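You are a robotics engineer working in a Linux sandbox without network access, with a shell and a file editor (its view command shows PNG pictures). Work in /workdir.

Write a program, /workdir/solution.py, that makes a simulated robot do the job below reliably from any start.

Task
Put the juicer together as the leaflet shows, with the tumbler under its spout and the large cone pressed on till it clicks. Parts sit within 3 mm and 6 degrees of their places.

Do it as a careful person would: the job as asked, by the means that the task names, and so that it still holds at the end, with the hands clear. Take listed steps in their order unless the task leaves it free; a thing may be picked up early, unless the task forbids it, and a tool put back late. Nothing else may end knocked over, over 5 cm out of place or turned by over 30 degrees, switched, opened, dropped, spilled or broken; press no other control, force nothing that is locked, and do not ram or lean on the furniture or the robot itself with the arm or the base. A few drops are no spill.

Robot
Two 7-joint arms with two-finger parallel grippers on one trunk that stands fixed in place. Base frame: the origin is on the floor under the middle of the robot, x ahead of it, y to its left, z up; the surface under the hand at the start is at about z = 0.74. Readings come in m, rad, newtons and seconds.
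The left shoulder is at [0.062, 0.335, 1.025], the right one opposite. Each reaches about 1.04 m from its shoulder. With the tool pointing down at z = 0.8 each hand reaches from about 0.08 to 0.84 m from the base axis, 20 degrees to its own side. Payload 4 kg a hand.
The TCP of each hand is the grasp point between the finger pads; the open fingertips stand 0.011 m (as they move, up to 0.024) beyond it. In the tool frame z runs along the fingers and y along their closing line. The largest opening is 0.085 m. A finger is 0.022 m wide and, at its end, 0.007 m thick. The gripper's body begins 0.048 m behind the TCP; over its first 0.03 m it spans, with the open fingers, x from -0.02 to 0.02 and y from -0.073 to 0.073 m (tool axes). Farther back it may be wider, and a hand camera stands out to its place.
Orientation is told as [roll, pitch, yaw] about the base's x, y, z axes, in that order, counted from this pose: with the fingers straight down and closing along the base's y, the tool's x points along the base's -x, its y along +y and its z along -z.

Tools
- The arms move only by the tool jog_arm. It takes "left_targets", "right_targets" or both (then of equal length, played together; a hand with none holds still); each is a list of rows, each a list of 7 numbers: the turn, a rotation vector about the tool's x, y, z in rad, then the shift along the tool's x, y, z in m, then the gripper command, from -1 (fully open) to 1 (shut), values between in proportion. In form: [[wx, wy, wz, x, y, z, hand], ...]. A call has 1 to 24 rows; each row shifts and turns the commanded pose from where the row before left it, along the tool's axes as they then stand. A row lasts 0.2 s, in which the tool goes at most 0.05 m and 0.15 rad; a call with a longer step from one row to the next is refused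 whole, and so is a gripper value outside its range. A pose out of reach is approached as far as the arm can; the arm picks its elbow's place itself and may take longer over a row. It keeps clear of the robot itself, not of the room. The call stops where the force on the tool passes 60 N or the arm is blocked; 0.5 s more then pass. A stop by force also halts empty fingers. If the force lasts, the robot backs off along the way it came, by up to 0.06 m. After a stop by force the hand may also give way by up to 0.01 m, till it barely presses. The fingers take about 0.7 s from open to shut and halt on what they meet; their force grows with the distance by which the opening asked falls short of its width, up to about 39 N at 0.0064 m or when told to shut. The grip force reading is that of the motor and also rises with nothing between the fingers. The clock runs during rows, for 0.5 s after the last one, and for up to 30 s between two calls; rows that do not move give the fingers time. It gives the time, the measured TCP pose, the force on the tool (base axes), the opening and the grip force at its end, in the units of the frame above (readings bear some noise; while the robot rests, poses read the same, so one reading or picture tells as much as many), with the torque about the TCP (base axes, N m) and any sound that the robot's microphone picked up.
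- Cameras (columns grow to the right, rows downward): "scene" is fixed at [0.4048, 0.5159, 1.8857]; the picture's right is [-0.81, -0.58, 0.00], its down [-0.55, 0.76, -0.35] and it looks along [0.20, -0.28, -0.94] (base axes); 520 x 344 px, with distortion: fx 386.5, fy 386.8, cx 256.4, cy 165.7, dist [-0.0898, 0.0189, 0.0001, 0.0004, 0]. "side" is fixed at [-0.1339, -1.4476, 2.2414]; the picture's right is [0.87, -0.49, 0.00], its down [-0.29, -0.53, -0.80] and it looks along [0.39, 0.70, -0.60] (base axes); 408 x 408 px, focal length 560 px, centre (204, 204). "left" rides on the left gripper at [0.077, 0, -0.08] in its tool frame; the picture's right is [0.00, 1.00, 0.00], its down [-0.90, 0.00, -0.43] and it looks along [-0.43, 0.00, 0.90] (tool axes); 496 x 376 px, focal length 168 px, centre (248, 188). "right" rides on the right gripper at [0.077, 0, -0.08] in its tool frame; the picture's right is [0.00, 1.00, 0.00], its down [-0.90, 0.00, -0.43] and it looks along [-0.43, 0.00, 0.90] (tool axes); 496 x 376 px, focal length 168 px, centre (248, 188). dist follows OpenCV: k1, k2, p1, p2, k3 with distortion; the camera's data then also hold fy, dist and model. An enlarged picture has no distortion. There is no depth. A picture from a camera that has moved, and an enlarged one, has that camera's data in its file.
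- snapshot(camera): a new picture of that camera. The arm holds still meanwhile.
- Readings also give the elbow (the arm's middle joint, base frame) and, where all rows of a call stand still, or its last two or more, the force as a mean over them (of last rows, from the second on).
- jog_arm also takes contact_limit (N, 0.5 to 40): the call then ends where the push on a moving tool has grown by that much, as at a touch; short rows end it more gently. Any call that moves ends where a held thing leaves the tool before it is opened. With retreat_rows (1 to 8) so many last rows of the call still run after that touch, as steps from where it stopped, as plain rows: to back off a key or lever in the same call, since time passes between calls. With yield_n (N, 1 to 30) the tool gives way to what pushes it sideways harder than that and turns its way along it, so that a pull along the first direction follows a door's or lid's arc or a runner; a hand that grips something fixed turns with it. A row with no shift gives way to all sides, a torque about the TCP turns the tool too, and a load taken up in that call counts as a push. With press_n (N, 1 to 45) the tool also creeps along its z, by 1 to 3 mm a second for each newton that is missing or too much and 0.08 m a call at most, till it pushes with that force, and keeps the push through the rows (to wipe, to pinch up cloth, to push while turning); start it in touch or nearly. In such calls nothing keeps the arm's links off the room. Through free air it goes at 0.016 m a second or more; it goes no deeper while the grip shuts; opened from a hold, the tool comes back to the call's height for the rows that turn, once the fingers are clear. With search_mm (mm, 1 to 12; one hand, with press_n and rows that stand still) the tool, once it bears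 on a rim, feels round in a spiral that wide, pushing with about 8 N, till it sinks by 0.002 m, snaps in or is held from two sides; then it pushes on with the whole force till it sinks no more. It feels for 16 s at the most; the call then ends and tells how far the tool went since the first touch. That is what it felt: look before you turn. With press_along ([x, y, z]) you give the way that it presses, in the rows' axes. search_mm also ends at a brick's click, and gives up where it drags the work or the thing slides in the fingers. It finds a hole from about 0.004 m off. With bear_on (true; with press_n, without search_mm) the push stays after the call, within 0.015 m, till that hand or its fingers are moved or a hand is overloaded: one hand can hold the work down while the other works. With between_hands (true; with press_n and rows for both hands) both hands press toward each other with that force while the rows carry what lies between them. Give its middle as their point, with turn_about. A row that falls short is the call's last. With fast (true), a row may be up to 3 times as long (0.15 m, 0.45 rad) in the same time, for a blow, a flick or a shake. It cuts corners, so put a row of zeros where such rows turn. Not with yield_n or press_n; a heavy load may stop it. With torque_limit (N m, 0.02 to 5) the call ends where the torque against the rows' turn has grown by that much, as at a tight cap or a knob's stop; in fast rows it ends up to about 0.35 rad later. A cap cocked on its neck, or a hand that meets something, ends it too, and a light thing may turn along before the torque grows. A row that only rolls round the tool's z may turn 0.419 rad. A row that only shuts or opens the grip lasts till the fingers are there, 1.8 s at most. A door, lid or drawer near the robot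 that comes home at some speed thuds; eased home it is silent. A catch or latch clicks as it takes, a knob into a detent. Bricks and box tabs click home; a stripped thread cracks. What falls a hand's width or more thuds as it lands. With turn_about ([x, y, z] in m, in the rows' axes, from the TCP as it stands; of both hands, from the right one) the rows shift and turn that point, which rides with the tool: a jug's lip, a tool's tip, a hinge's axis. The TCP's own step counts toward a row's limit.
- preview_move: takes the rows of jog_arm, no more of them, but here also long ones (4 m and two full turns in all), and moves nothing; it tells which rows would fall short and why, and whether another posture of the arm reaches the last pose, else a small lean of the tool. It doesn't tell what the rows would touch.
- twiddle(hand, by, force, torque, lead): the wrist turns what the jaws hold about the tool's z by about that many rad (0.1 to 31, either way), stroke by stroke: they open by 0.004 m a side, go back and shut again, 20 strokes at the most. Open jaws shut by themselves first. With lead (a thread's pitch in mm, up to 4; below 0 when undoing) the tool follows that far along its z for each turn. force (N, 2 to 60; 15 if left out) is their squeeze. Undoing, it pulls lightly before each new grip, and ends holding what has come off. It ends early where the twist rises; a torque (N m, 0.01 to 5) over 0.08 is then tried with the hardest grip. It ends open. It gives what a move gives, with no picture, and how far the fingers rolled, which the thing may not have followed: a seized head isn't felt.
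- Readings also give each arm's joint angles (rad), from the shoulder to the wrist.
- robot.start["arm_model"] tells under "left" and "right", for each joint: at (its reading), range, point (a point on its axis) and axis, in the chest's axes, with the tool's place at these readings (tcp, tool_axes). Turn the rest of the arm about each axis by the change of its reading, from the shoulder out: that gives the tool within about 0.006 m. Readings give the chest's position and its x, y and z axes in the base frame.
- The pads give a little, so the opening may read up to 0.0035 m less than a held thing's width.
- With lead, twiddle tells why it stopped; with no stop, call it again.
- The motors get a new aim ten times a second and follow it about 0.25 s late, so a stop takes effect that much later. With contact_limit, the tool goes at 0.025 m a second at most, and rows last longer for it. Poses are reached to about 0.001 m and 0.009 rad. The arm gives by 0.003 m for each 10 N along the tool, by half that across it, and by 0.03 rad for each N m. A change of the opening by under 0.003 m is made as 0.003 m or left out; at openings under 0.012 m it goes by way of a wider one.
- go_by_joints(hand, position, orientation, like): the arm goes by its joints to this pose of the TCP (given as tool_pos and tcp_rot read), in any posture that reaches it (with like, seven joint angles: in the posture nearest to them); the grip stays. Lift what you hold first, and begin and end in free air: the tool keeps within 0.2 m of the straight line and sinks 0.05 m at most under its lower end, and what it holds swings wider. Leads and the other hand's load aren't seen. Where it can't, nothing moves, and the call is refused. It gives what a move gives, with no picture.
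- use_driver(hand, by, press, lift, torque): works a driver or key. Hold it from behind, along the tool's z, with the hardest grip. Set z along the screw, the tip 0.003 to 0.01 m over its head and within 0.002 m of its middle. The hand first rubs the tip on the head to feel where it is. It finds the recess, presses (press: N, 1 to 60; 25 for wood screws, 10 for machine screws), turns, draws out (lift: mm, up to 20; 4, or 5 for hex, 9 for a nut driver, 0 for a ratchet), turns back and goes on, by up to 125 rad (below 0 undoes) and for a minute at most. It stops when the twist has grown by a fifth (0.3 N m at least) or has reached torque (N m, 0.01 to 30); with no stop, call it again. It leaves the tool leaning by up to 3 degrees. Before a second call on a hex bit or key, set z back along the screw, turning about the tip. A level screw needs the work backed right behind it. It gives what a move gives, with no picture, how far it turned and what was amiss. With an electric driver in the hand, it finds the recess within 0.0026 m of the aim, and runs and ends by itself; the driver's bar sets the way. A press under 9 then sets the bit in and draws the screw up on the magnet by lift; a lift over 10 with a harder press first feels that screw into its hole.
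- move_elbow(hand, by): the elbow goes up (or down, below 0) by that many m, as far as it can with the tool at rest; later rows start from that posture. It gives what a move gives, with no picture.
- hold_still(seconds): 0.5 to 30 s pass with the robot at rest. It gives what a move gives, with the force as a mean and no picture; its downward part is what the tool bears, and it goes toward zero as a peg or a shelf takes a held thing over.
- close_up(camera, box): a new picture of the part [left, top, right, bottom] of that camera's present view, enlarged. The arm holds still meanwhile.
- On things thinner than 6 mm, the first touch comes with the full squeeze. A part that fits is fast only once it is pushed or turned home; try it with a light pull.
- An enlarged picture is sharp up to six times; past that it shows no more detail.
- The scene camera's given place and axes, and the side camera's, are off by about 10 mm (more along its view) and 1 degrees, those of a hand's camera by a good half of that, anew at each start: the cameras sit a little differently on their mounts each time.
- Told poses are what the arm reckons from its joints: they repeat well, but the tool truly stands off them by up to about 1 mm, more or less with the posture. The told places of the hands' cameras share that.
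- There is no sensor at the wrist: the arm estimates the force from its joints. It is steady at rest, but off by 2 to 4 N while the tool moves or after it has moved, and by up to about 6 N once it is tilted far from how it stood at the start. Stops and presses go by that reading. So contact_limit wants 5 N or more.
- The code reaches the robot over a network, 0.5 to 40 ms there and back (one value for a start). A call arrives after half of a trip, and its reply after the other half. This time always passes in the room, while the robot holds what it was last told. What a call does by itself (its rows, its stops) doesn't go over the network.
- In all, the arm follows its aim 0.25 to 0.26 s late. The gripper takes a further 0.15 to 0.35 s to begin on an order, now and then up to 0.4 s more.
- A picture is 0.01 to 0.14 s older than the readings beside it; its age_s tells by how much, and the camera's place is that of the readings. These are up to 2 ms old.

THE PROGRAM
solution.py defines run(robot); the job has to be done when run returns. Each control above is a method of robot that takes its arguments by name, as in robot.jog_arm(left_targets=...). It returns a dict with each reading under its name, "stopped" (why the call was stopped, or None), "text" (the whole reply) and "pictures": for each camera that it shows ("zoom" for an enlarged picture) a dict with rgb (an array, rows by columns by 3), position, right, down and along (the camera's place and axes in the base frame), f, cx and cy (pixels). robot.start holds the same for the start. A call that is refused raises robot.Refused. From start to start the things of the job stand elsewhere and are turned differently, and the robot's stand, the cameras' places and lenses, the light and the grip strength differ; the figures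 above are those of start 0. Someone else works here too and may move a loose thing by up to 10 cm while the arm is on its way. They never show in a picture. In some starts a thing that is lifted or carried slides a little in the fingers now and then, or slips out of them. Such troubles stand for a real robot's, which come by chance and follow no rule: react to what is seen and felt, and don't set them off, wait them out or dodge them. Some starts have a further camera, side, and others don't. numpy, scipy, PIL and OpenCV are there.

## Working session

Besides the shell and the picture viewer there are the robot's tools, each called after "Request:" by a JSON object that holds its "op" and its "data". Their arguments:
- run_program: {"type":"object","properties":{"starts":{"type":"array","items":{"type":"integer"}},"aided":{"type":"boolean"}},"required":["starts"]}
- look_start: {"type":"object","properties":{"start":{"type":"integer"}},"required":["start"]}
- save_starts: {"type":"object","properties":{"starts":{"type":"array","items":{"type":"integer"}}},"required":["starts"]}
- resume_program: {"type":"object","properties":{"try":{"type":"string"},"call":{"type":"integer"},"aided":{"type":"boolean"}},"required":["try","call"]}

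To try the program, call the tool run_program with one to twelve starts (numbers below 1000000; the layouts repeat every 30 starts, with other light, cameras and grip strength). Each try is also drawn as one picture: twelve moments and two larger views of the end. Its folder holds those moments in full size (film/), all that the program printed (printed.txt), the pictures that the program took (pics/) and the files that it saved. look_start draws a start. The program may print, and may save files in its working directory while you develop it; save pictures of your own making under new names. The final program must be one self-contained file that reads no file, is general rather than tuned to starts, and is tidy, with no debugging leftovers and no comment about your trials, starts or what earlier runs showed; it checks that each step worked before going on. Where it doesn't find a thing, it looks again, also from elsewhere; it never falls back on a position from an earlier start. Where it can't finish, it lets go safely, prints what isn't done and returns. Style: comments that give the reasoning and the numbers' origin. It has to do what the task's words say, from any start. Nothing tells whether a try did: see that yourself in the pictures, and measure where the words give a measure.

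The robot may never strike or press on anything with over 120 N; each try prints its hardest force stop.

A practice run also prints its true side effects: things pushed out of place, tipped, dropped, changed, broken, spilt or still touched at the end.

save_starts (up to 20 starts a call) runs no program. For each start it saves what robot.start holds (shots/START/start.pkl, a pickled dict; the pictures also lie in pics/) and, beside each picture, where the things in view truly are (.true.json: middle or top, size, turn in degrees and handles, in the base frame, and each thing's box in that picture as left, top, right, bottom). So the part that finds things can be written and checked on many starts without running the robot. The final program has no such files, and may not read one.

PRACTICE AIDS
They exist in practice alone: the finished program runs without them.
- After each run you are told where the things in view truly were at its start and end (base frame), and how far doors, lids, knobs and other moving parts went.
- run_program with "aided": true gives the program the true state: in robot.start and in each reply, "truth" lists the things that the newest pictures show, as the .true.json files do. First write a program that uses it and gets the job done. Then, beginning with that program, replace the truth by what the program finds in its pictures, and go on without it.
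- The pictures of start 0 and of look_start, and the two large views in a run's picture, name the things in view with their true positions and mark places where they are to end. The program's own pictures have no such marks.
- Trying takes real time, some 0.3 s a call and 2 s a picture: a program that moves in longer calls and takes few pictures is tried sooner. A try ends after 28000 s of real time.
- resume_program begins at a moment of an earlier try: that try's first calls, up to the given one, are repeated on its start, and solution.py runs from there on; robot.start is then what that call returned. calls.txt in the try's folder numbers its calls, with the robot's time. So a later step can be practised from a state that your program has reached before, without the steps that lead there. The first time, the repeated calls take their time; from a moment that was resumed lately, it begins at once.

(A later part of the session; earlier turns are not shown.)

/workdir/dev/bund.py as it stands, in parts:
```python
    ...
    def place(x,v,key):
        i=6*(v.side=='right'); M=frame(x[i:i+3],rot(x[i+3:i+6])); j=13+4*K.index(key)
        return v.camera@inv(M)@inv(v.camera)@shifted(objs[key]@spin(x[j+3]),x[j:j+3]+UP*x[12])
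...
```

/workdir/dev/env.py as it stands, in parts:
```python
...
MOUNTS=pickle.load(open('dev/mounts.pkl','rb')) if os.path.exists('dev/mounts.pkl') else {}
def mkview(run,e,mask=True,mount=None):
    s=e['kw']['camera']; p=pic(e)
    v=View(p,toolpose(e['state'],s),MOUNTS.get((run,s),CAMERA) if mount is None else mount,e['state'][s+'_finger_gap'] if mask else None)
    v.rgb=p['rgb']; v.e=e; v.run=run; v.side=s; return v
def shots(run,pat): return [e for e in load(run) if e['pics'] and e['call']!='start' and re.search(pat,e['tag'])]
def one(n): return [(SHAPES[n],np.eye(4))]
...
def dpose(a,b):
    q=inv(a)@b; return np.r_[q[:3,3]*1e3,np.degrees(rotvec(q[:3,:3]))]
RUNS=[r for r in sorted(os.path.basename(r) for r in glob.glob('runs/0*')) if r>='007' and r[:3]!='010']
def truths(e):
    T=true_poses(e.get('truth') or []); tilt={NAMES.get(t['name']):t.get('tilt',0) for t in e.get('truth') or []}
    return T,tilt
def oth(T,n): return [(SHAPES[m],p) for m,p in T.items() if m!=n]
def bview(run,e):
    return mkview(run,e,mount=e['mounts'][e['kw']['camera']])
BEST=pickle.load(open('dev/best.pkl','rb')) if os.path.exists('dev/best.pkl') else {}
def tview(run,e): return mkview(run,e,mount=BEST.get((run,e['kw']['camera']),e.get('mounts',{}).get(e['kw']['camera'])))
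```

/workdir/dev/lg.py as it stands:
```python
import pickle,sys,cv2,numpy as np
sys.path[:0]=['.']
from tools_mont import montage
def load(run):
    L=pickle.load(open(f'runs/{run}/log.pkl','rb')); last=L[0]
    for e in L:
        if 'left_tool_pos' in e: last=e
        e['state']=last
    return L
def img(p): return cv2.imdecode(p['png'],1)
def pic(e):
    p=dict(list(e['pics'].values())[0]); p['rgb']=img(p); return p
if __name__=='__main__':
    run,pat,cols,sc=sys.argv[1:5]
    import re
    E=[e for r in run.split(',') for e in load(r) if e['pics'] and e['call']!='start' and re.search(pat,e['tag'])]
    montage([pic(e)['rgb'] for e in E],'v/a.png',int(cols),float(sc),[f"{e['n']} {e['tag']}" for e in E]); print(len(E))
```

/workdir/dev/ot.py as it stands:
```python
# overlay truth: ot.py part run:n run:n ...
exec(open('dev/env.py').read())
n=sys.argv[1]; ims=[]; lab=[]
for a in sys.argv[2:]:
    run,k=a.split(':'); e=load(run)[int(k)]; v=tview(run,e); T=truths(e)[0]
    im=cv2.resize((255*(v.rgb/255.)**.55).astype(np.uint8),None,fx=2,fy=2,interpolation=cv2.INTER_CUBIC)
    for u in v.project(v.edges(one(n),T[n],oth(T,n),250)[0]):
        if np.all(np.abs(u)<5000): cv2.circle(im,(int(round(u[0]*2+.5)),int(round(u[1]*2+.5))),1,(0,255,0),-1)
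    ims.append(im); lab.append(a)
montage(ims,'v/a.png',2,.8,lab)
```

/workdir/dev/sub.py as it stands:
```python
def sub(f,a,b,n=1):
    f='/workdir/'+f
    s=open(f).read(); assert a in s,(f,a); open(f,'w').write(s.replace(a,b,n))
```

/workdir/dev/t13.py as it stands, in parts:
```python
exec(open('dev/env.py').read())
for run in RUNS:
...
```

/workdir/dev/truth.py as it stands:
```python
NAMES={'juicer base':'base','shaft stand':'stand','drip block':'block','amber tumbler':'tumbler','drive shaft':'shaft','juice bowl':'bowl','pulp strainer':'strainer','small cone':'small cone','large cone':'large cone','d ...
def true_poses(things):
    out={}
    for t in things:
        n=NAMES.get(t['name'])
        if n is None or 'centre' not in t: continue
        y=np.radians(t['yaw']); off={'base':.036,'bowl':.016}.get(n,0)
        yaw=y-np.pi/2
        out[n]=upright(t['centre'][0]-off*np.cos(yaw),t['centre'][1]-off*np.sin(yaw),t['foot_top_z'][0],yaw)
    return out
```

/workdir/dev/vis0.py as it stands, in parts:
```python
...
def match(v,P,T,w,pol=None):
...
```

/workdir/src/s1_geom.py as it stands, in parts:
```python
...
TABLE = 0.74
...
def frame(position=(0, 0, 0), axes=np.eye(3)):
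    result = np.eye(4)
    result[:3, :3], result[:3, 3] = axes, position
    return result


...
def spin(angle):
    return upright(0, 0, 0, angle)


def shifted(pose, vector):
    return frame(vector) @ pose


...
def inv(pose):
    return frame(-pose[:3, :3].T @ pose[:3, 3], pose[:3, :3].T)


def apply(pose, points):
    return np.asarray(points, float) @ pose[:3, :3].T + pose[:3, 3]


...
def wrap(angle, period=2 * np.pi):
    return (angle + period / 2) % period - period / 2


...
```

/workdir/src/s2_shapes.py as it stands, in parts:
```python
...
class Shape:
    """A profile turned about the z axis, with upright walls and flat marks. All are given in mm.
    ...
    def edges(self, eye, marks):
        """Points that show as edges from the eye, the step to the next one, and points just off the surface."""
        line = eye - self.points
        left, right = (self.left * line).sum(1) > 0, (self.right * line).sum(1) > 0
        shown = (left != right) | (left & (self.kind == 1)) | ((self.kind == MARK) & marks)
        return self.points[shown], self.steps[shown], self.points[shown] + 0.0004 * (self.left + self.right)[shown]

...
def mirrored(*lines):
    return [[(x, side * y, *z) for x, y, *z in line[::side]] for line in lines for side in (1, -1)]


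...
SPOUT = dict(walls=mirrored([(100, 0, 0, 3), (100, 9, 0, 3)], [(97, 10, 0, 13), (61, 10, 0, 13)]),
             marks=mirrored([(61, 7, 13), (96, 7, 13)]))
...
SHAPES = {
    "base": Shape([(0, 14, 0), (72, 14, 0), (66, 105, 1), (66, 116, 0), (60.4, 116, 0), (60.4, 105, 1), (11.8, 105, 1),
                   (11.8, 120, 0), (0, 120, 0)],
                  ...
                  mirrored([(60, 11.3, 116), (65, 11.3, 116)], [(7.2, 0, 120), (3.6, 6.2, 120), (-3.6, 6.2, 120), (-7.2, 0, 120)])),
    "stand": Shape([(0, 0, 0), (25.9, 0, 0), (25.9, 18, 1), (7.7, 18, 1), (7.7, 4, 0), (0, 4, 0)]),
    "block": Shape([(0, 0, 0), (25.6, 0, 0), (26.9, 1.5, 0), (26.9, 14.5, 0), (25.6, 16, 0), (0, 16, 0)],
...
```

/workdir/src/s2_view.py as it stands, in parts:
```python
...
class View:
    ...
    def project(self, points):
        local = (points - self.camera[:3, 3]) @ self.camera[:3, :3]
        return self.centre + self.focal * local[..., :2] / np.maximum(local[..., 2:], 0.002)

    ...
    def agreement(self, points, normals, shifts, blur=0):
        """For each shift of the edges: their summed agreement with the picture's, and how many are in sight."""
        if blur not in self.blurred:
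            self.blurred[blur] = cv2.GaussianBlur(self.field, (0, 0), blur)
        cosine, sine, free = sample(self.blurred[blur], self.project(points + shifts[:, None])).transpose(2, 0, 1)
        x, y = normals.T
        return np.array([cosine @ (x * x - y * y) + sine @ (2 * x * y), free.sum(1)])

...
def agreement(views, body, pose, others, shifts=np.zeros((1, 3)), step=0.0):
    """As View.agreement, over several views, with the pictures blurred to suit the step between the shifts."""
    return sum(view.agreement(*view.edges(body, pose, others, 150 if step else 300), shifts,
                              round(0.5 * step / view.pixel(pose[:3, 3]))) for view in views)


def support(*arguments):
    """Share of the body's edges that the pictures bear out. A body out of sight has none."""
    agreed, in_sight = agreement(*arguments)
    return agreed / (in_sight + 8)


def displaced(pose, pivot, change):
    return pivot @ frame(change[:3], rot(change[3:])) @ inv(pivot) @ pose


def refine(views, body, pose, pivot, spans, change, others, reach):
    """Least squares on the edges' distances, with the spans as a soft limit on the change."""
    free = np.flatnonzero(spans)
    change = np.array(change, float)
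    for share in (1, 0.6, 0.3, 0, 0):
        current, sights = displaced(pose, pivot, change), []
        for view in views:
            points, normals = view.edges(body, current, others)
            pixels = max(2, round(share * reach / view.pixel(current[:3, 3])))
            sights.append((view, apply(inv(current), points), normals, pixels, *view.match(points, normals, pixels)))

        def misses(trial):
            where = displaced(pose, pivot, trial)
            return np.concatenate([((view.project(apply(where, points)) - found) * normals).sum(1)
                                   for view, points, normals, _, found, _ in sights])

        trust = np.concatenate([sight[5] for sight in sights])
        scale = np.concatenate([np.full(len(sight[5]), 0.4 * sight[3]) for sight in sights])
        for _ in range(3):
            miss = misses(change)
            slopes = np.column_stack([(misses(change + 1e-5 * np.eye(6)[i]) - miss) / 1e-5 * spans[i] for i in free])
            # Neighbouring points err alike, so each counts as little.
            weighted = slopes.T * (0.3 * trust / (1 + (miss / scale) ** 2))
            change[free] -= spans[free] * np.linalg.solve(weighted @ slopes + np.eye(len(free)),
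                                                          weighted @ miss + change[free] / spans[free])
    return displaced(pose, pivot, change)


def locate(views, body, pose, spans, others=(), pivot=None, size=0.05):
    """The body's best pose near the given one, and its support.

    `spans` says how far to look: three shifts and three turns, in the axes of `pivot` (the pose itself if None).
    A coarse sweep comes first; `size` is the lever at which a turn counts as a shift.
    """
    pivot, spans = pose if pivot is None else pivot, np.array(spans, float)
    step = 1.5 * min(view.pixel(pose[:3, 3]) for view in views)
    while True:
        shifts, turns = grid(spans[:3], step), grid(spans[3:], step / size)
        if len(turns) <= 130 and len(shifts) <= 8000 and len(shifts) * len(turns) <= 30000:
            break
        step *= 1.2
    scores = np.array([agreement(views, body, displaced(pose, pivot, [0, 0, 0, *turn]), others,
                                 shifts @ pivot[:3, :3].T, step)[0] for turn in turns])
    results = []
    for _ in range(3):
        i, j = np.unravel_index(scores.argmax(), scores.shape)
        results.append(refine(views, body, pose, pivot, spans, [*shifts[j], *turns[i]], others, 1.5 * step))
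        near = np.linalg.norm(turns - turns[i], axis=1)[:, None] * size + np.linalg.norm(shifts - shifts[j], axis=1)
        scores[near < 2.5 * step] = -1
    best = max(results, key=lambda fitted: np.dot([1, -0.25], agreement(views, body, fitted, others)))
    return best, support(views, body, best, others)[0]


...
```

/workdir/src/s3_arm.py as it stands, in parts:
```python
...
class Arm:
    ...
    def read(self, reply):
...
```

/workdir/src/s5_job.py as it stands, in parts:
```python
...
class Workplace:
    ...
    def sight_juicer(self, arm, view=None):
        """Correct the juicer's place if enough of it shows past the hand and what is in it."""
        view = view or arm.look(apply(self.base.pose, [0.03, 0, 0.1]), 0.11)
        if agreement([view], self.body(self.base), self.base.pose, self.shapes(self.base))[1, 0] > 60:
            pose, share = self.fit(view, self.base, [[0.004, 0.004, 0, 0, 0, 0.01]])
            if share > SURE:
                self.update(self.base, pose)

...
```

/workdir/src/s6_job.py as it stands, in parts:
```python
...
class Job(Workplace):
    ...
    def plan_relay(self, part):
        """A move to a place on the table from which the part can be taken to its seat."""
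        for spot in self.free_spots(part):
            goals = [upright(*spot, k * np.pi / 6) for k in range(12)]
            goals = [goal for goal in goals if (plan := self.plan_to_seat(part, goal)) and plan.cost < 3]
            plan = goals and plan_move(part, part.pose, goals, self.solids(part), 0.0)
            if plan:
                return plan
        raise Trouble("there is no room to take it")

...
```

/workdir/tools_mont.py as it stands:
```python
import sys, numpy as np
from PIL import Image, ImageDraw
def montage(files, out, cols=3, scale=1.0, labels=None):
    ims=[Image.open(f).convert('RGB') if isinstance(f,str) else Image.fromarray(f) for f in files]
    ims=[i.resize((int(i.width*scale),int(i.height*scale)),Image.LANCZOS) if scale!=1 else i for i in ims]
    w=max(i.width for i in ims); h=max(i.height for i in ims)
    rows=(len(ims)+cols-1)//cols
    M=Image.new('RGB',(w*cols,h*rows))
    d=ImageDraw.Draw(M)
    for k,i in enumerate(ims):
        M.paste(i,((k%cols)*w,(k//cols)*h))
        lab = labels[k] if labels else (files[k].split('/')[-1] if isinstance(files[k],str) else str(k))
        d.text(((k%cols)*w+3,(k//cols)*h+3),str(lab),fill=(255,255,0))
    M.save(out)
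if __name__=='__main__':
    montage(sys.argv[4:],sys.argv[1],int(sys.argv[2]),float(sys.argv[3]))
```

View /workdir/v/a.png

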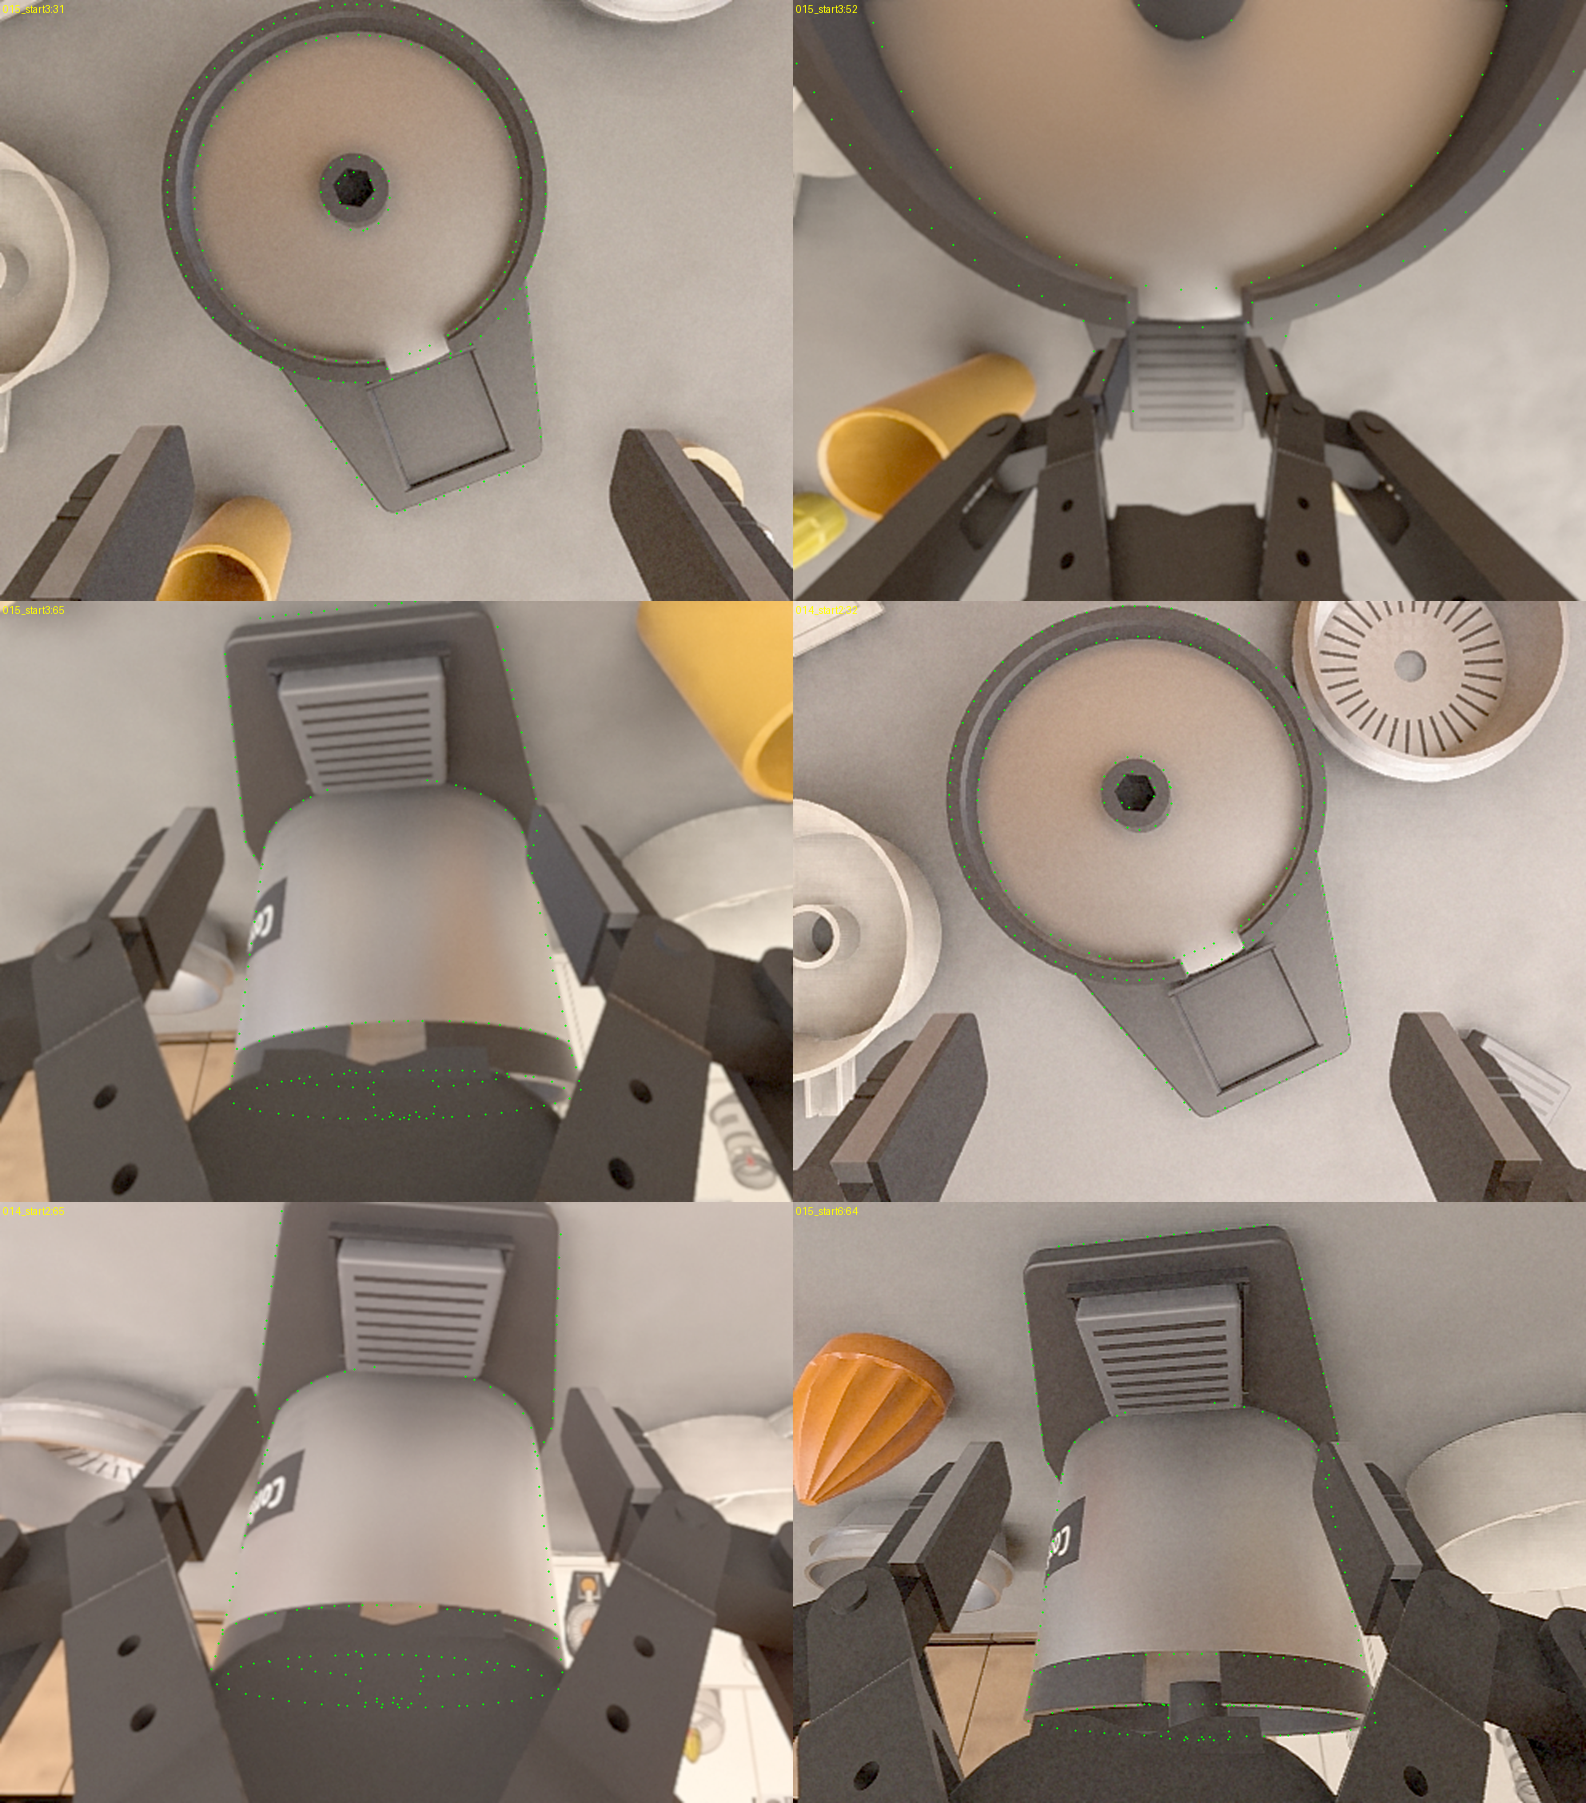

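```bash
cd /workdir && cat > dev/tune2.py <<'E'
exec(open('dev/env.py').read())
def collect(m,pat,runs=('014','015'),cond=lambda e,T:True):
    V=[]
    for run in RUNS:
        if run[:3] not in runs or (run,'left') not in BEST: continue
        for e in shots(run,pat):
            T,tl=truths(e)
            if m in T and tl[m]<1 and cond(e,T):
                v=tview(run,e); v.T=T; v.P0=T[m].copy(); v.x=np.zeros(6); V.append(v)
    return V
def tune(m,V,make,p,sig,its=5,reach=2.5,yaw=.004):
    K=list(p); x0=np.array([p[k] for k in K],float); x=x0.copy(); sg=np.array([sig.get(k,1.5) for k in K]); n=len(K)
    ps=np.array([.0007,.0007,.0005,.003,.003,yaw])
    for it in range(its):
        S=make(**dict(zip(K,x))); D=[]
        for i in range(n):
            for d in (1e-3,-1e-3):
                S2=make(**dict(zip(K,x+d*np.eye(n)[i])))
                if len(S2.points)==len(S.points): break
            D.append((S2.points-S.points)/d)
        from scipy.spatial import cKDTree; tree=cKDTree(S.points); body=[(S,np.eye(4))]
        H=np.diag(1/sg**2); g=(x-x0)/sg**2; sc=[]; rr=[]
        for v in V:
            O=oth(v.T,m); place=lambda y:displaced(v.P0,frame(v.camera[:3,3]),[*y[:5],0])@spin(y[5])
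            for sub in range(2):
                P=place(v.x); pts,nr=v.edges(body,P,O)
                if len(pts)<10: break
                mm=np.maximum((pts-v.camera[:3,3])@v.camera[:3,2],.02)/v.focal; px=max(2,min(8,round(reach*1e-3*(1-.7*it/its)/np.median(mm))))
                f,tr=v.match(pts,nr,px); loc=apply(inv(P),pts); idx=tree.query(loc)[1]
                res=lambda y,l=loc:((v.project(apply(place(y),l))-f)*nr).sum(1)
                r=res(v.x); w=tr/(1+(r/(.4*px))**2)*(mm/.0012)**2
                A=np.column_stack([(res(v.x+1e-5*np.eye(6)[i])-r)/1e-5 for i in range(6)])
                Haa=A.T@(A*w[:,None])+np.diag(1/ps**2); ga=A.T@(w*r)+v.x/ps**2
                if sub:
                    B=np.column_stack([(res(v.x,loc+.01*d[idx])-r)/.01 for d in D]); Hab=A.T@(B*w[:,None])
                    H+=B.T@(B*w[:,None])-Hab.T@np.linalg.solve(Haa,Hab); g+=B.T@(w*r)-Hab.T@np.linalg.solve(Haa,ga)
                    sc.append(support([v],body,P,O)[0]); rr.append(np.sqrt((tr*np.minimum(r*mm*1e3,1)**2).sum()/(tr.sum()+1e-9)))
                v.x=v.x-np.linalg.solve(Haa,ga)
        x=x-np.linalg.solve(H,g)
        print(it,'support',np.percentile(sc,[10,50,90])*100,'rms',round(np.median(rr),3),'pose',np.array([v.x for v in V]).std(0)*1e3,flush=True)
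    sd=np.sqrt(np.diag(np.linalg.inv(H)))
    print(', '.join(f'{k}={a:.1f}' for k,a in zip(K,x))); print(' '.join(f'{k}:{s:.2f}' for k,s in zip(K,sd)))
    return dict(zip(K,x))
E
cat > dev/t14.py <<'E'
exec(open('dev/tune2.py').read())
V=collect('base','(sight_juicer[:a-z ]*|measure:(base|block|tumbler))$',cond=lambda e,T:not re.search('install:(str|small|large|cover)',e['tag']) and T['base'][2,3]<.741)
import importlib
for run in RUNS:
    if run[:3] in('007','008','011','012','013'):
        for e in shots(run,'^(shape base|base before (block|tumbler|shaft))'):
            T,tl=truths(e)
            if 'base' in T and (run,e['kw']['camera']) in MOUNTS:
                v=mkview(run,e); v.T=T; v.P0=T['base'].copy(); v.P0[2,3]=TABLE; v.x=np.zeros(6); V.append(v)
for v in V: v.P0[2,3]=TABLE
V=[v for v in V if agreement([v],one('base'),v.P0,oth(v.T,'base'))[1,0]>60]
print(len(V))
def make(zf,rf,rm,rt,zt,rc,zc,ri,rj,rh,zh,xn,y1,y2,zb,zw,yn):
    return Shape([(0, zf, 0), (rf, zf, 1), (rm,60,0), (rt, zt, 1), (rc, zc, 0), (ri, zc, 0), (rj,zc-3,0), (rj, zt, 1), (rh, zt, 1),
                   (rh, zh, 0), (0, zh, 0)],
                  mirrored([(xn, 0, zb, zw), (xn, 41, zb, zw)], [(145, y1, zb, zw), (30, y2, zb, zw), (-30, y2, zb, zw)]),
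                  mirrored([(61, yn, zt), (65, yn, zt)], [(7.2, 0, 120), (3.6, 6.2, 120), (-3.6, 6.2, 120), (-7.2, 0, 120)]))
p=tune('base',V,make,dict(zf=14,rf=72.01,rm=69.2,rt=66,zt=105,rc=66,zc=116,ri=62,rj=60.4,rh=11.8,zh=120,xn=150,y1=46.6,y2=77.5,zb=2,zw=12,yn=11.3),{})
E
time python dev/t14.py
```

```text
154
0 support [62.0 73.9 81.8] rms 0.602 pose [0.5 0.4 0.5 1.3 1.5 3.0]
1 support [73.2 79.5 85.4] rms 0.373 pose [0.4 0.4 0.3 1.1 1.3 3.2]
2 support [74.2 79.7 85.7] rms 0.318 pose [0.4 0.4 0.3 1.1 1.3 3.1]
3 support [74.3 79.8 85.8] rms 0.301 pose [0.4 0.4 0.3 1.1 1.3 3.0]
4 support [74.3 79.9 85.6] rms 0.275 pose [0.4 0.4 0.3 1.1 1.3 2.9]
zf=14.6, rf=72.1, rm=70.2, rt=66.8, zt=105.2, rc=66.7, zc=116.8, ri=61.9, rj=60.5, rh=11.7, zh=120.1, xn=149.8, y1=46.2, y2=77.5, zb=4.5, zw=12.7, yn=11.3
zf:0.17 rf:0.06 rm:0.06 rt:0.04 zt:0.08 rc:0.04 zc:0.08 ri:0.10 rj:0.03 rh:0.03 zh:0.12 xn:0.08 y1:0.07 y2:0.06 zb:0.19 zw:0.16 yn:1.50
real	0m17.046s
user	0m15.646s
sys	0m1.531s
```

```bash
cd /workdir && python - <<'E'
exec(open('dev/sub.py').read())
s=open('src/s2_shapes.py').read()
a=s.index('    "base": Shape('); b=s.index('    "stand": Shape')
s=s[:a]+'''    "base": Shape([(0, 14.5, 0), (72.1, 14.5, 1), (70.2, 60, 0), (66.8, 105.1, 1), (66.7, 116.9, 0), (61.9, 116.9, 0),
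                   (60.5, 114, 0), (60.5, 105.1, 1), (11.7, 105.1, 1), (11.7, 120, 0), (0, 120, 0)],
                  mirrored([(149.8, 0, 4.5, 12.7), (149.8, 41, 4.5, 12.7)],
                           [(145, 46.2, 4.5, 12.7), (30, 77.5, 4.5, 12.7), (-30, 77.5, 4.5, 12.7)]),
                  mirrored([(61, 11.3, 105.1), (65, 11.3, 105.1)],
                           [(7.2, 0, 120), (3.6, 6.2, 120), (-3.6, 6.2, 120), (-7.2, 0, 120)])),
'''+s[b:]
open('src/s2_shapes.py','w').write(s)
E
time python dev/t12.py
```

```text
block top 31 [ 1.5 -0.6  1.6 -0.6  1.3 -0.6  1.4 -0.6]
block top 70 [ 1.2 -0.7  1.7 -0.7  1.4 -0.8  1.5 -0.7]
block after 75 [ 1.8 -0.4  2.2 -0.6  2.3 -0.6  2.3 -0.5]
block after 100 [ 1.8 -0.5  2.0 -0.4  2.2 -0.4  2.1 -0.4]
tumbler hover 117 [1.1 0.1 0.8 0.3 0.7 0.5 0.9 0.5]
tumbler after 129 [ 1.4 -0.7  1.5 -0.7  1.3 -0.7  1.4 -0.7]
shaft hover 147 [1.4 0.4 1.4 0.4 1.3 0.6 1.3 0.6]
shaft after 172 [1.3 0.3 1.5 0.3 1.5 0.4 1.6 0.4]
small cone top 234 [1.3 0.8 1.2 1.2 1.1 1.1 1.1 1.2]
small cone hover 250 [0.8 0.8 0.8 0.5 0.6 0.7 0.6 0.7]
small cone after 262 [0.4 0.4 0.9 0.3 0.9 0.3 0.9 0.4]
cover top 317 [ 0.7 -0.8  1.0 -1.0  1.3 -0.9  1.3 -0.9]
block after        8 [0.62 0.75 0.80 0.79] [0.90 1.39 1.51 1.54]
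block hover        3 [0.36 0.49 0.35 0.30] [0.60 0.80 0.54 0.47]
block top          11 [0.52 0.63 0.67 0.68] [0.98 1.13 1.17 1.16]
bowl top           2 [0.34 0.45 0.45 0.44] [0.49 0.64 0.64 0.62]
cover top          4 [1.15 1.11 1.08 1.08] [1.97 1.84 1.85 1.86]
large cone after   4 [0.47 0.58 0.66 0.62] [0.57 0.72 0.79 0.78]
large cone top     3 [0.57 0.61 0.71 0.71] [0.81 0.72 0.87 0.89]
shaft after        6 [0.58 0.55 0.58 0.54] [0.98 1.06 1.09 1.04]
shaft hover        6 [0.47 0.41 0.45 0.46] [0.59 0.60 0.63 0.66]
shaft top          2 [0.37 0.40 0.36 0.35] [0.51 0.55 0.50 0.48]
small cone after   4 [0.62 0.49 0.45 0.46] [1.01 0.68 0.65 0.68]
small cone hover   1 [1.04 0.89 0.98 1.02] [1.04 0.89 0.98 1.02]
small cone top     1 [0.94 1.25 1.16 1.21] [0.94 1.25 1.16 1.21]
strainer top       2 [0.36 0.50 0.66 0.54] [0.46 0.65 0.91 0.75]
tumbler after      8 [0.43 0.48 0.44 0.48] [0.64 0.96 0.72 0.90]
tumbler hover      5 [0.30 0.46 0.44 0.38] [0.49 0.75 0.75 0.67]
tumbler top        1 [0.60 0.79 0.97 1.14] [0.60 0.79 0.97 1.14]
real	0m25.686s
user	0m25.413s
sys	0m0.356s
```

```bash
cd /workdir && cat > dev/t15.py <<'E'
exec(open('dev/tune2.py').read())
def both(m):
    V=collect(m,f'(measure|check_hold):{m}$')
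    k='shaft' if m=='stand' else m
    for run in RUNS:
        if run[:3] in('007','008','012','013'):
            for e in shots(run,f'^(pre|shape) {k}$'):
                T,tl=truths(e)
                if m in T and tl[m]<1 and (run,e['kw']['camera']) in MOUNTS:
                    v=mkview(run,e); v.T=T; v.P0=T[m].copy(); v.P0[2,3]=.744 if m=='shaft' else TABLE; v.x=np.zeros(6); V.append(v)
    print(m,len(V)); return V
def prof(m,P,fixed=(),yaw=.02,**kw):
    p={}
    for i,(r,z,c) in enumerate(P):
        if r and f'r{i}' not in fixed: p[f'r{i}']=r+.003*i
        if z and r and f'z{i}' not in fixed: p[f'z{i}']=z
    def make(**q):
        Q=[[q.get(f'r{i}',r),q.get(f'z{i}',z),c] for i,(r,z,c) in enumerate(P)]
        if P[-1][0]==0: Q[-1][1]=Q[-2][1]
        else: Q[-1]=Q[0]
        make.Q=Q; return Shape(Q,**kw)
    q=tune(m,both(m),make,p,{},yaw=yaw); make(**q); print([(round(float(r),1),round(float(z),1),c) for r,z,c in make.Q])
if __name__=='__main__':
    prof('cover',[(0, 0, 0), (67.8, 0, 0), (67.8, 42, 0), (62.2, 53.2, 0), (10.6, 58.5, 1), (11, 73.5, 0), (11.8, 78.6, 0),(10.5, 80, 0), (0, 80, 0)])
    prof('strainer',[(8.8, 0, 0), (56, 0, 0), (61, 22, 0), (69, 22, 0), (69, 24.4, 1), (63.9, 24.4, 0), (63.9, 40, 1),(60.8, 40, 1), (53.5, 3.4, 1), (8.8, 3.4, 1), (8.8, 0, 0)])
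    prof('bowl',[(13, 0, 0), (59, 0, 0), (60.3, 14, 0), (68, 48, 1), (64.7, 48, 1), (56.7, 4, 1), (16.5, 4, 0), (16.5, 22, 1),(13, 22, 1), (13, 0, 0)],**SPOUT)
    prof('tumbler',[(0, 0, 0), (23.3, 0, 0), (27, 67.6, 0), (25.4, 68.6, 1), (23.9, 67.7, 1), (19.8, 3.3, 1), (0, 3.3, 0)])
E
time python dev/t15.py | grep -v '^[123] '; python - <<'E'
exec(open('/workdir/dev/env.py').read())
for run in ('015_start3','015_start5'):
    print([(e['n'],e['tag'][-40:]) for e in shots(run,':cover')])
E
```

```text
cover 45
0 support [55.9 66.8 85.2] rms 0.601 pose [0.4 0.3 0.4 0.9 1.1 0.8]
4 support [66.3 72.2 86.2] rms 0.379 pose [0.4 0.3 0.3 1.0 1.3 0.5]
r1=67.4, r2=68.1, z2=39.4, r3=62.0, z3=54.1, r4=10.6, z4=58.2, r5=11.3, z5=73.4, r6=11.9, z6=79.1, r7=10.5, z7=79.9
r1:0.20 r2:0.16 z2:0.47 r3:0.18 z3:0.34 r4:0.08 z4:0.32 r5:0.15 z5:1.44 r6:0.05 z6:0.27 r7:1.31 z7:0.58
[(0.0, 0.0, 0), (67.4, 0.0, 0), (68.1, 39.4, 0), (62.0, 54.1, 0), (10.6, 58.2, 1), (11.3, 73.4, 0), (11.9, 79.1, 0), (10.5, 79.9, 0), (0.0, 79.9, 0)]
strainer 41
0 support [71.1 78.5 86.4] rms 0.44 pose [0.2 0.3 0.2 0.8 0.7 1.1]
4 support [73.3 79.1 86.1] rms 0.181 pose [0.2 0.4 0.3 0.8 0.7 0.8]
r0=8.5, r1=56.0, r2=61.0, z2=22.0, r3=68.3, z3=21.8, r4=69.0, z4=26.1, r5=64.2, z5=24.4, r6=63.9, z6=40.0, r7=60.7, z7=40.1, r8=53.4, z8=4.0, r9=8.8, z9=3.9, r10=8.8
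r0:0.60 r1:1.50 r2:1.50 z2:1.50 r3:0.44 z3:1.04 r4:0.12 z4:0.36 r5:0.21 z5:1.49 r6:0.11 z6:0.27 r7:0.10 z7:0.27 r8:0.10 z8:0.36 r9:0.08 z9:0.42 r10:1.50
[(8.5, 0.0, 0), (56.0, 0.0, 0), (61.0, 22.0, 0), (68.3, 21.8, 0), (69.0, 26.1, 1), (64.2, 24.4, 0), (63.9, 40.0, 1), (60.7, 40.1, 1), (53.4, 4.0, 1), (8.8, 3.9, 1), (8.5, 0.0, 0)]
bowl 74
0 support [67.9 78.1 83.8] rms 0.388 pose [0.3 0.3 0.4 0.8 0.7 5.1]
4 support [69.6 78.6 83.8] rms 0.188 pose [0.3 0.3 0.4 0.9 0.8 5.5]
r0=10.3, r1=59.1, r2=60.4, z2=14.2, r3=67.9, z3=48.2, r4=64.7, z4=48.1, r5=56.7, z5=4.5, r6=16.7, z6=4.0, r7=16.5, z7=22.2, r8=13.0, z8=22.4, r9=13.0
r0:0.43 r1:0.20 r2:0.35 z2:1.41 r3:0.07 z3:0.15 r4:0.07 z4:0.16 r5:0.07 z5:0.23 r6:0.14 z6:1.46 r7:0.04 z7:0.21 r8:0.04 z8:0.21 r9:1.50
[(10.3, 0.0, 0), (59.1, 0.0, 0), (60.4, 14.2, 0), (67.9, 48.2, 1), (64.7, 48.1, 1), (56.7, 4.5, 1), (16.7, 4.0, 0), (16.5, 22.2, 1), (13.0, 22.4, 1), (10.3, 0.0, 0)]
tumbler 56
0 support [42.3 80.3 91.9] rms 0.363 pose [0.3 0.3 0.2 0.8 1.1 0.5]
4 support [72.7 85.5 92.4] rms 0.19 pose [0.4 0.3 0.2 0.8 0.8 0.3]
r1=23.0, r2=27.0, z2=67.5, r3=25.3, z3=69.2, r4=23.8, z4=67.9, r5=19.8, z5=4.0
r1:0.08 r2:0.05 z2:0.19 r3:0.04 z3:0.15 r4:0.03 z4:0.15 r5:0.06 z5:0.36
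[(0.0, 0.0, 0), (23.0, 0.0, 0), (27.0, 67.5, 0), (25.3, 69.2, 1), (23.8, 67.9, 1), (19.8, 4.0, 1), (0.0, 4.0, 0)]
[(315, 'xamine:cover/confirm:cover/measure:cover'), (317, 'r/examine:base/confirm:base/measure:base'), (321, '/install:cover/take:cover/measure:cover'), (325, '/install:cover/take:cover/measure:cover'), (328, 'nstall:cover/take:cover/check_hold:cover'), (331, 'nstall:cover/seat:cover/check_hold:cover'), (333, 'nstall:cover/seat:cover/check_hold:cover'), (334, 'tall:cover/seat:cover/sight_juicer:cover'), (343, 'xamine:cover/confirm:cover/measure:cover')]
[(287, 'xamine:cover/confirm:cover/measure:cover'), (289, 'r/examine:base/confirm:base/measure:base'), (292, '/install:cover/take:cover/measure:cover'), (298, '/install:cover/take:cover/measure:cover'), (301, 'nstall:cover/take:cover/check_hold:cover'), (304, 'nstall:cover/seat:cover/check_hold:cover'), (305, 'tall:cover/seat:cover/sight_juicer:cover'), (316, 'xamine:cover/confirm:cover/measure:cover'), (319, '/install:cover/take:cover/measure:cover'), (325, '/install:cover/take:cover/measure:cover'), (328, 'nstall:cover/take:cover/check_hold:cover'), (330, 'nstall:cover/seat:cover/check_hold:cover'), (331, 'tall:cover/seat:cover/sight_juicer:cover'), (347, 'xamine:cover/confirm:cover/measure:cover')]
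real	0m23.245s
user	0m22.944s
sys	0m0.504s
```

```bash
cd /workdir && sed -i "s#montage(ims,'v/a.png',2,.8,lab)#montage(ims,'v/a.png',3,.53,lab)#" dev/ot.py && sed -i "s#),1,(0,255,0),-1)#),2,(0,255,0),-1)#" dev/ot.py && python dev/ot.py cover 015_start5:287 015_start5:292 015_start5:304 015_start5:316 015_start5:319 015_start3:343
```

```text
(no output)
```

View /workdir/v/a.png

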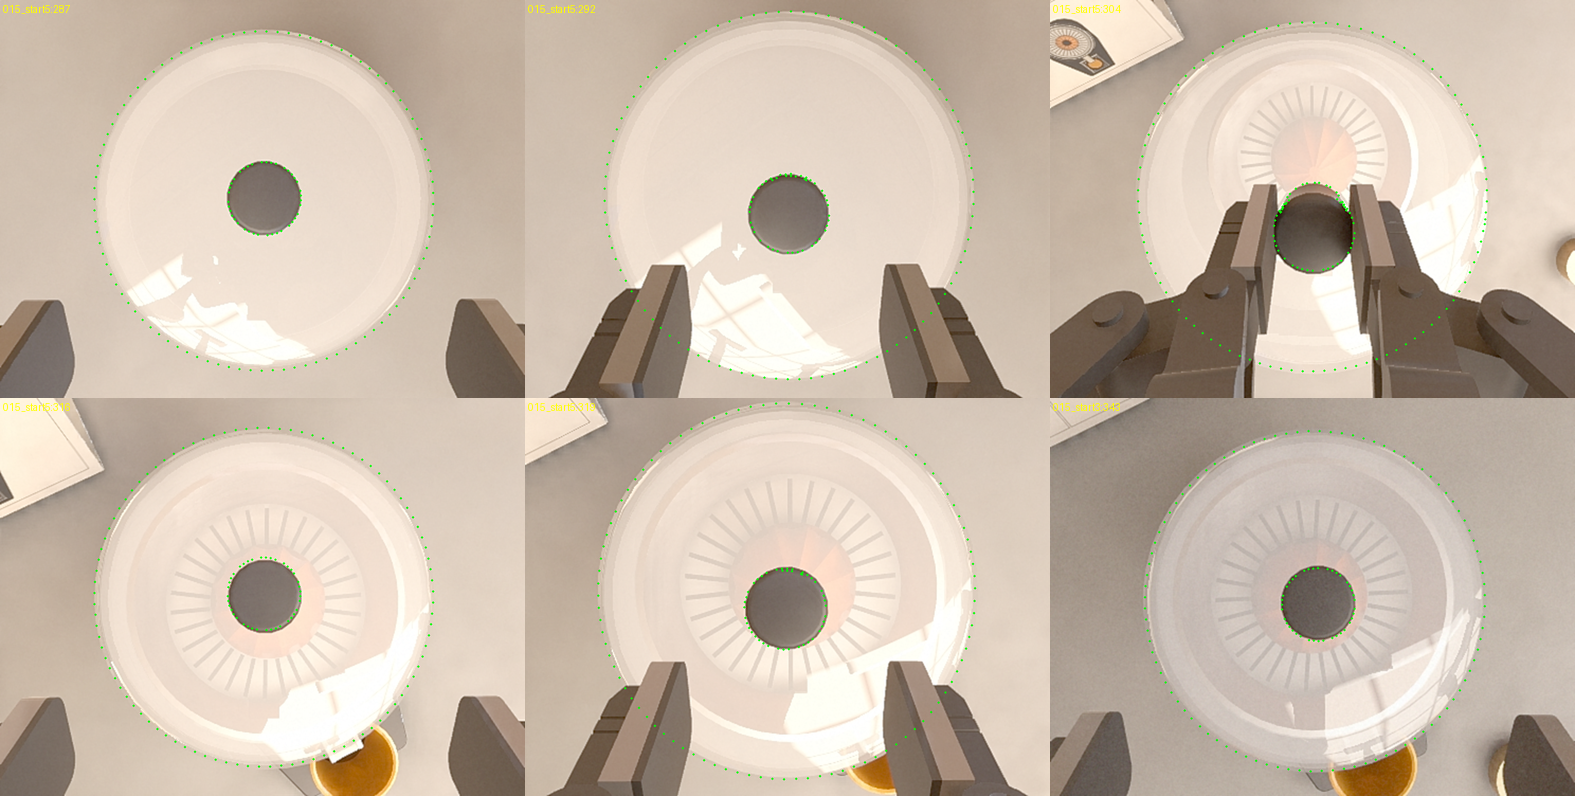

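```bash
cd /workdir && python - <<'E'
exec(open('dev/sub.py').read())
f='src/s2_shapes.py'
sub(f,'''[(0, 0, 0), (67.8, 0, 0), (67.8, 42, 0), (62.2, 53.2, 0), (10.6, 58.5, 1), (11, 73.5, 0), (11.8, 78.6, 0),''','''[(0, 0, 0), (67.5, 0, 0), (68, 39.4, 0), (62, 54.1, 0), (10.6, 58.2, 1), (11.3, 73.4, 0), (11.9, 79, 0),''')
sub(f,'''(69, 22, 0), (69, 24.4, 1), (63.9, 24.4, 0), (63.9, 40, 1),
                       (60.8, 40, 1), (53.5, 3.4, 1), (8.8, 3.4, 1)''','''(68.5, 22, 0), (69, 26, 1), (64, 26, 0), (63.9, 40, 1),
                       (60.7, 40, 1), (53.4, 4, 1), (8.8, 4, 1)''')
sub(f,'(56.7, 4, 1), (16.5, 4, 0)','(56.7, 4.4, 1), (16.6, 4, 0)')
sub(f,'[(0, 0, 0), (23.3, 0, 0), (27, 67.6, 0), (25.4, 68.6, 1), (23.9, 67.7, 1), (19.8, 3.3, 1), (0, 3.3, 0)]','[(0, 0, 0), (23, 0, 0), (27, 67.5, 0), (25.3, 69, 1), (23.8, 67.9, 1), (19.8, 4, 1), (0, 4, 0)]')
E
cat > dev/slips.py <<'E'
exec(open('dev/env.py').read())
for run in RUNS:
    if not re.search(sys.argv[1],run): continue
    try: L=load(run)
    except Exception as x: continue
    for i,e in enumerate(L):
        if 'left the tool' in str(e.get('stopped')):
            s='left' if 'left_targets' in e['kw'] else 'right'
            j=i
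            while L[j-1]['call']!='jog_arm' or (s+'_targets' in L[j-1]['kw'] and L[j-1]['kw'][s+'_targets'][-1][6]>.95): j-=1
            g=L[j]; print(run,i,e['tag'][-40:],'dt',round(e['t']-g['t'],1),'moved',(np.array(e[s+'_tool_pos'])-g[s+'_tool_pos'])*1e3,e.get('heard'),e['stopped'][:150])
E
python dev/slips.py .
```

```text
007_start4 171  dt 0.0 moved [0.0 0.0 0.0] None stopped in row 3 (left hand): the held thing left the tool; the commanded pose is now the measured one
008_start0 98  dt 8.3 moved [-163.3  399.8  128.0] None stopped in row 5 (right hand): the held thing left the tool; the commanded pose is now the measured one
008_start3 146  dt 2.8 moved [-24.7  40.4  94.6] None stopped in row 6 (right hand): the held thing left the tool; the commanded pose is now the measured one
008_start6 38  dt 5.5 moved [105.3 -42.8 110.5] thud stopped in row 18 (right hand): the held thing left the tool; the commanded pose is now the measured oneTraceback (most recent call last):
  File "/workdir/dev/slips.py", line 11, in <module>
    g=L[j]; print(run,i,e['tag'][-40:],'dt',round(e['t']-g['t'],1),'moved',(np.array(e[s+'_tool_pos'])-g[s+'_tool_pos'])*1e3,e.get('heard'),e['stopped'][:150])
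                                                         ~^^^^^
KeyError: 't'
```

```bash
cd /workdir && sed -i "s/g=L\[j\];/g=L[j]['state'];/" dev/slips.py && sed -i "s/,e\['stopped'\]\[:150\]//" dev/slips.py && python dev/slips.py .
```

```text
007_start4 171  dt 0.0 moved [0.0 0.0 0.0] None
008_start0 98  dt 8.3 moved [-163.3  399.8  128.0] None
008_start3 146  dt 2.8 moved [-24.7  40.4  94.6] None
008_start6 38  dt 5.5 moved [105.3 -42.8 110.5] thud
015_start0 125 tall:block/back_off:block/set_down:block dt 19.7 moved [ -84.4 -174.6   86.3] thud
015_start1 228 /install:strainer/seat:strainer dt 4.0 moved [-40.2  39.6  62.0] None
```

```bash
cd /workdir && cat > dev/t16.py <<'E'
exec(open('dev/env.py').read())
rng=np.random.default_rng(0)
for n,turn in (('block',np.pi/2),('shaft',np.pi/6),('small cone',np.pi/10),('bowl',np.pi)):
  bad=0;N=0;t0=time.time()
  for run in RUNS:
    if run[:3] not in('014','015'): continue
    for e in shots(run,f'confirm:{n}/measure:{n}$'):
        v=bview(run,e); T,tl=truths(e)
        if n not in T or tl[n]>1: continue
        for k in range(4):
            P=shifted(T[n]@spin(rng.uniform(-turn,turn)),[*rng.uniform(-.008,.008,2),0])
            Q,sc=locate([v],one(n),P,[.012,.012,0,0,0,turn],oth(T,n),None,.04 if n!='bowl' else .068); d=dpose(T[n],Q); N+=1
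            if np.hypot(*d[:2])>2.5 or (n!='small cone' and abs(wrap(d[5],np.degrees(2*turn)))>4): bad+=1; print(run,e['n'],d,round(sc,2),round(support([v],one(n),locate([v],one(n),T[n],[.002,.002,0,0,0,.02],oth(T,n))[0],oth(T,n))[0],2))
  print(n,bad,N,(time.time()-t0)/N)
E
python dev/t16.py
```

```text
015_start1 33 [-6.5 -0.3  0.0  0.0  0.0  0.3] 0.78 0.85
015_start6 33 [  6.8   0.4   0.0   0.0   0.0 179.6] 0.67 0.82
block 2 64 0.4006153866648674
shaft 0 48 0.2065831869840622
small cone 0 44 0.3223070339723067
bowl 0 64 0.3130084238946438
```

```bash
cd /workdir && python - <<'E'
exec(open('dev/sub.py').read())
f='src/s2_view.py'
sub(f,'''    for _ in range(3):
        i, j = np.unravel''','''    for _ in range(6):
        i, j = np.unravel''')
sub(f,'''        scores[near < 2.5 * step] = -1
''','''        scores[near < 2.5 * step] = 0
        if scores.max() <= 0:
            break
''')
sub('dev/t16.py',"(('block',np.pi/2),('shaft',np.pi/6),('small cone',np.pi/10),('bowl',np.pi))","(('block',np.pi/2),)")
sub('dev/t16.py',"range(4)","range(12)")
E
python dev/t16.py
```

```text
block 0 192 0.438470425705115
```

```bash
cd /workdir && python - <<'E'
import json,glob,numpy as np
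R={}
for f in glob.glob('shots/*/pics/*scene.true.json')+glob.glob('shots/*/*scene.true.json'):
    d=json.load(open(f)); T=d if isinstance(d,list) else d.get('things') or d
    for t in T:
        c=t.get('centre') or t.get('top') or t.get('middle')
        if c: R.setdefault(t['name'],[]).append([*c,*t['size']])
for k,v in R.items():
    v=np.array(v); print(f'{k:20}',len(v),v.min(0)[:3].round(2),v.max(0)[:3].round(2),v.max(0)[3:].round(3))
print(T[:2])
E
```

```text
juicer base          20 [ 0.47 -0.1   0.8 ] [0.72 0.25 0.8 ] [0.156 0.228 0.12 ]
drip block           20 [ 0.4  -0.14  0.75] [0.62 0.51 0.75] [0.054 0.054 0.016]
amber tumbler        20 [ 0.36 -0.3   0.77] [0.78 0.18 0.77] [0.054 0.054 0.068]
drive shaft          20 [ 0.4  -0.32  0.78] [0.7  0.01 0.78] [0.012 0.014 0.066]
juice bowl           20 [0.6  0.12 0.76] [0.77 0.36 0.76] [0.136 0.168 0.048]
pulp strainer        20 [ 0.68 -0.42  0.76] [ 0.92 -0.06  0.76] [0.138 0.138 0.04 ]
small cone           20 [ 0.41 -0.02  0.76] [0.79 0.45 0.76] [0.042 0.042 0.048]
dust cover           20 [0.47 0.33 0.78] [0.77 0.57 0.78] [0.136 0.136 0.08 ]
large cone           20 [ 0.41 -0.4   0.77] [0.73 0.05 0.77] [0.058 0.055 0.062]
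shaft stand          19 [ 0.4  -0.32  0.75] [0.7  0.01 0.75] [0.052 0.052 0.018]
[{'name': 'juicer base', 'centre': [0.677, -0.091, 0.8], 'size': [0.156, 0.228, 0.12], 'yaw': -91.0, 'tilt': 0, 'foot_top_z': [0.74, 0.86], 'box': [259, 105, 307, 180]}, {'name': 'drip block', 'centre': [0.446, 0.046, 0.748], 'size': [0.054, 0.054, 0.016], 'yaw': -11.0, 'tilt': 0, 'foot_top_z': [0.74, 0.756], 'box': [223, 199, 244, 219]}]
```

```bash
cd /workdir && ls shots/0 shots/0/pics; python tools_mont.py v/a.png 4 0.75 $(for i in 0 2 4 7 8 10 11 12 13 15 16 19; do ls shots/$i/pics/*scene.png; done)
```

```text
shots/0:
pics
start.pkl

shots/0/pics:
000_left.json
000_left.png
000_left.true.json
000_right.json
000_right.png
000_right.true.json
000_scene.json
000_scene.png
000_scene.true.json
000_side.json
000_side.png
000_side.true.json
```

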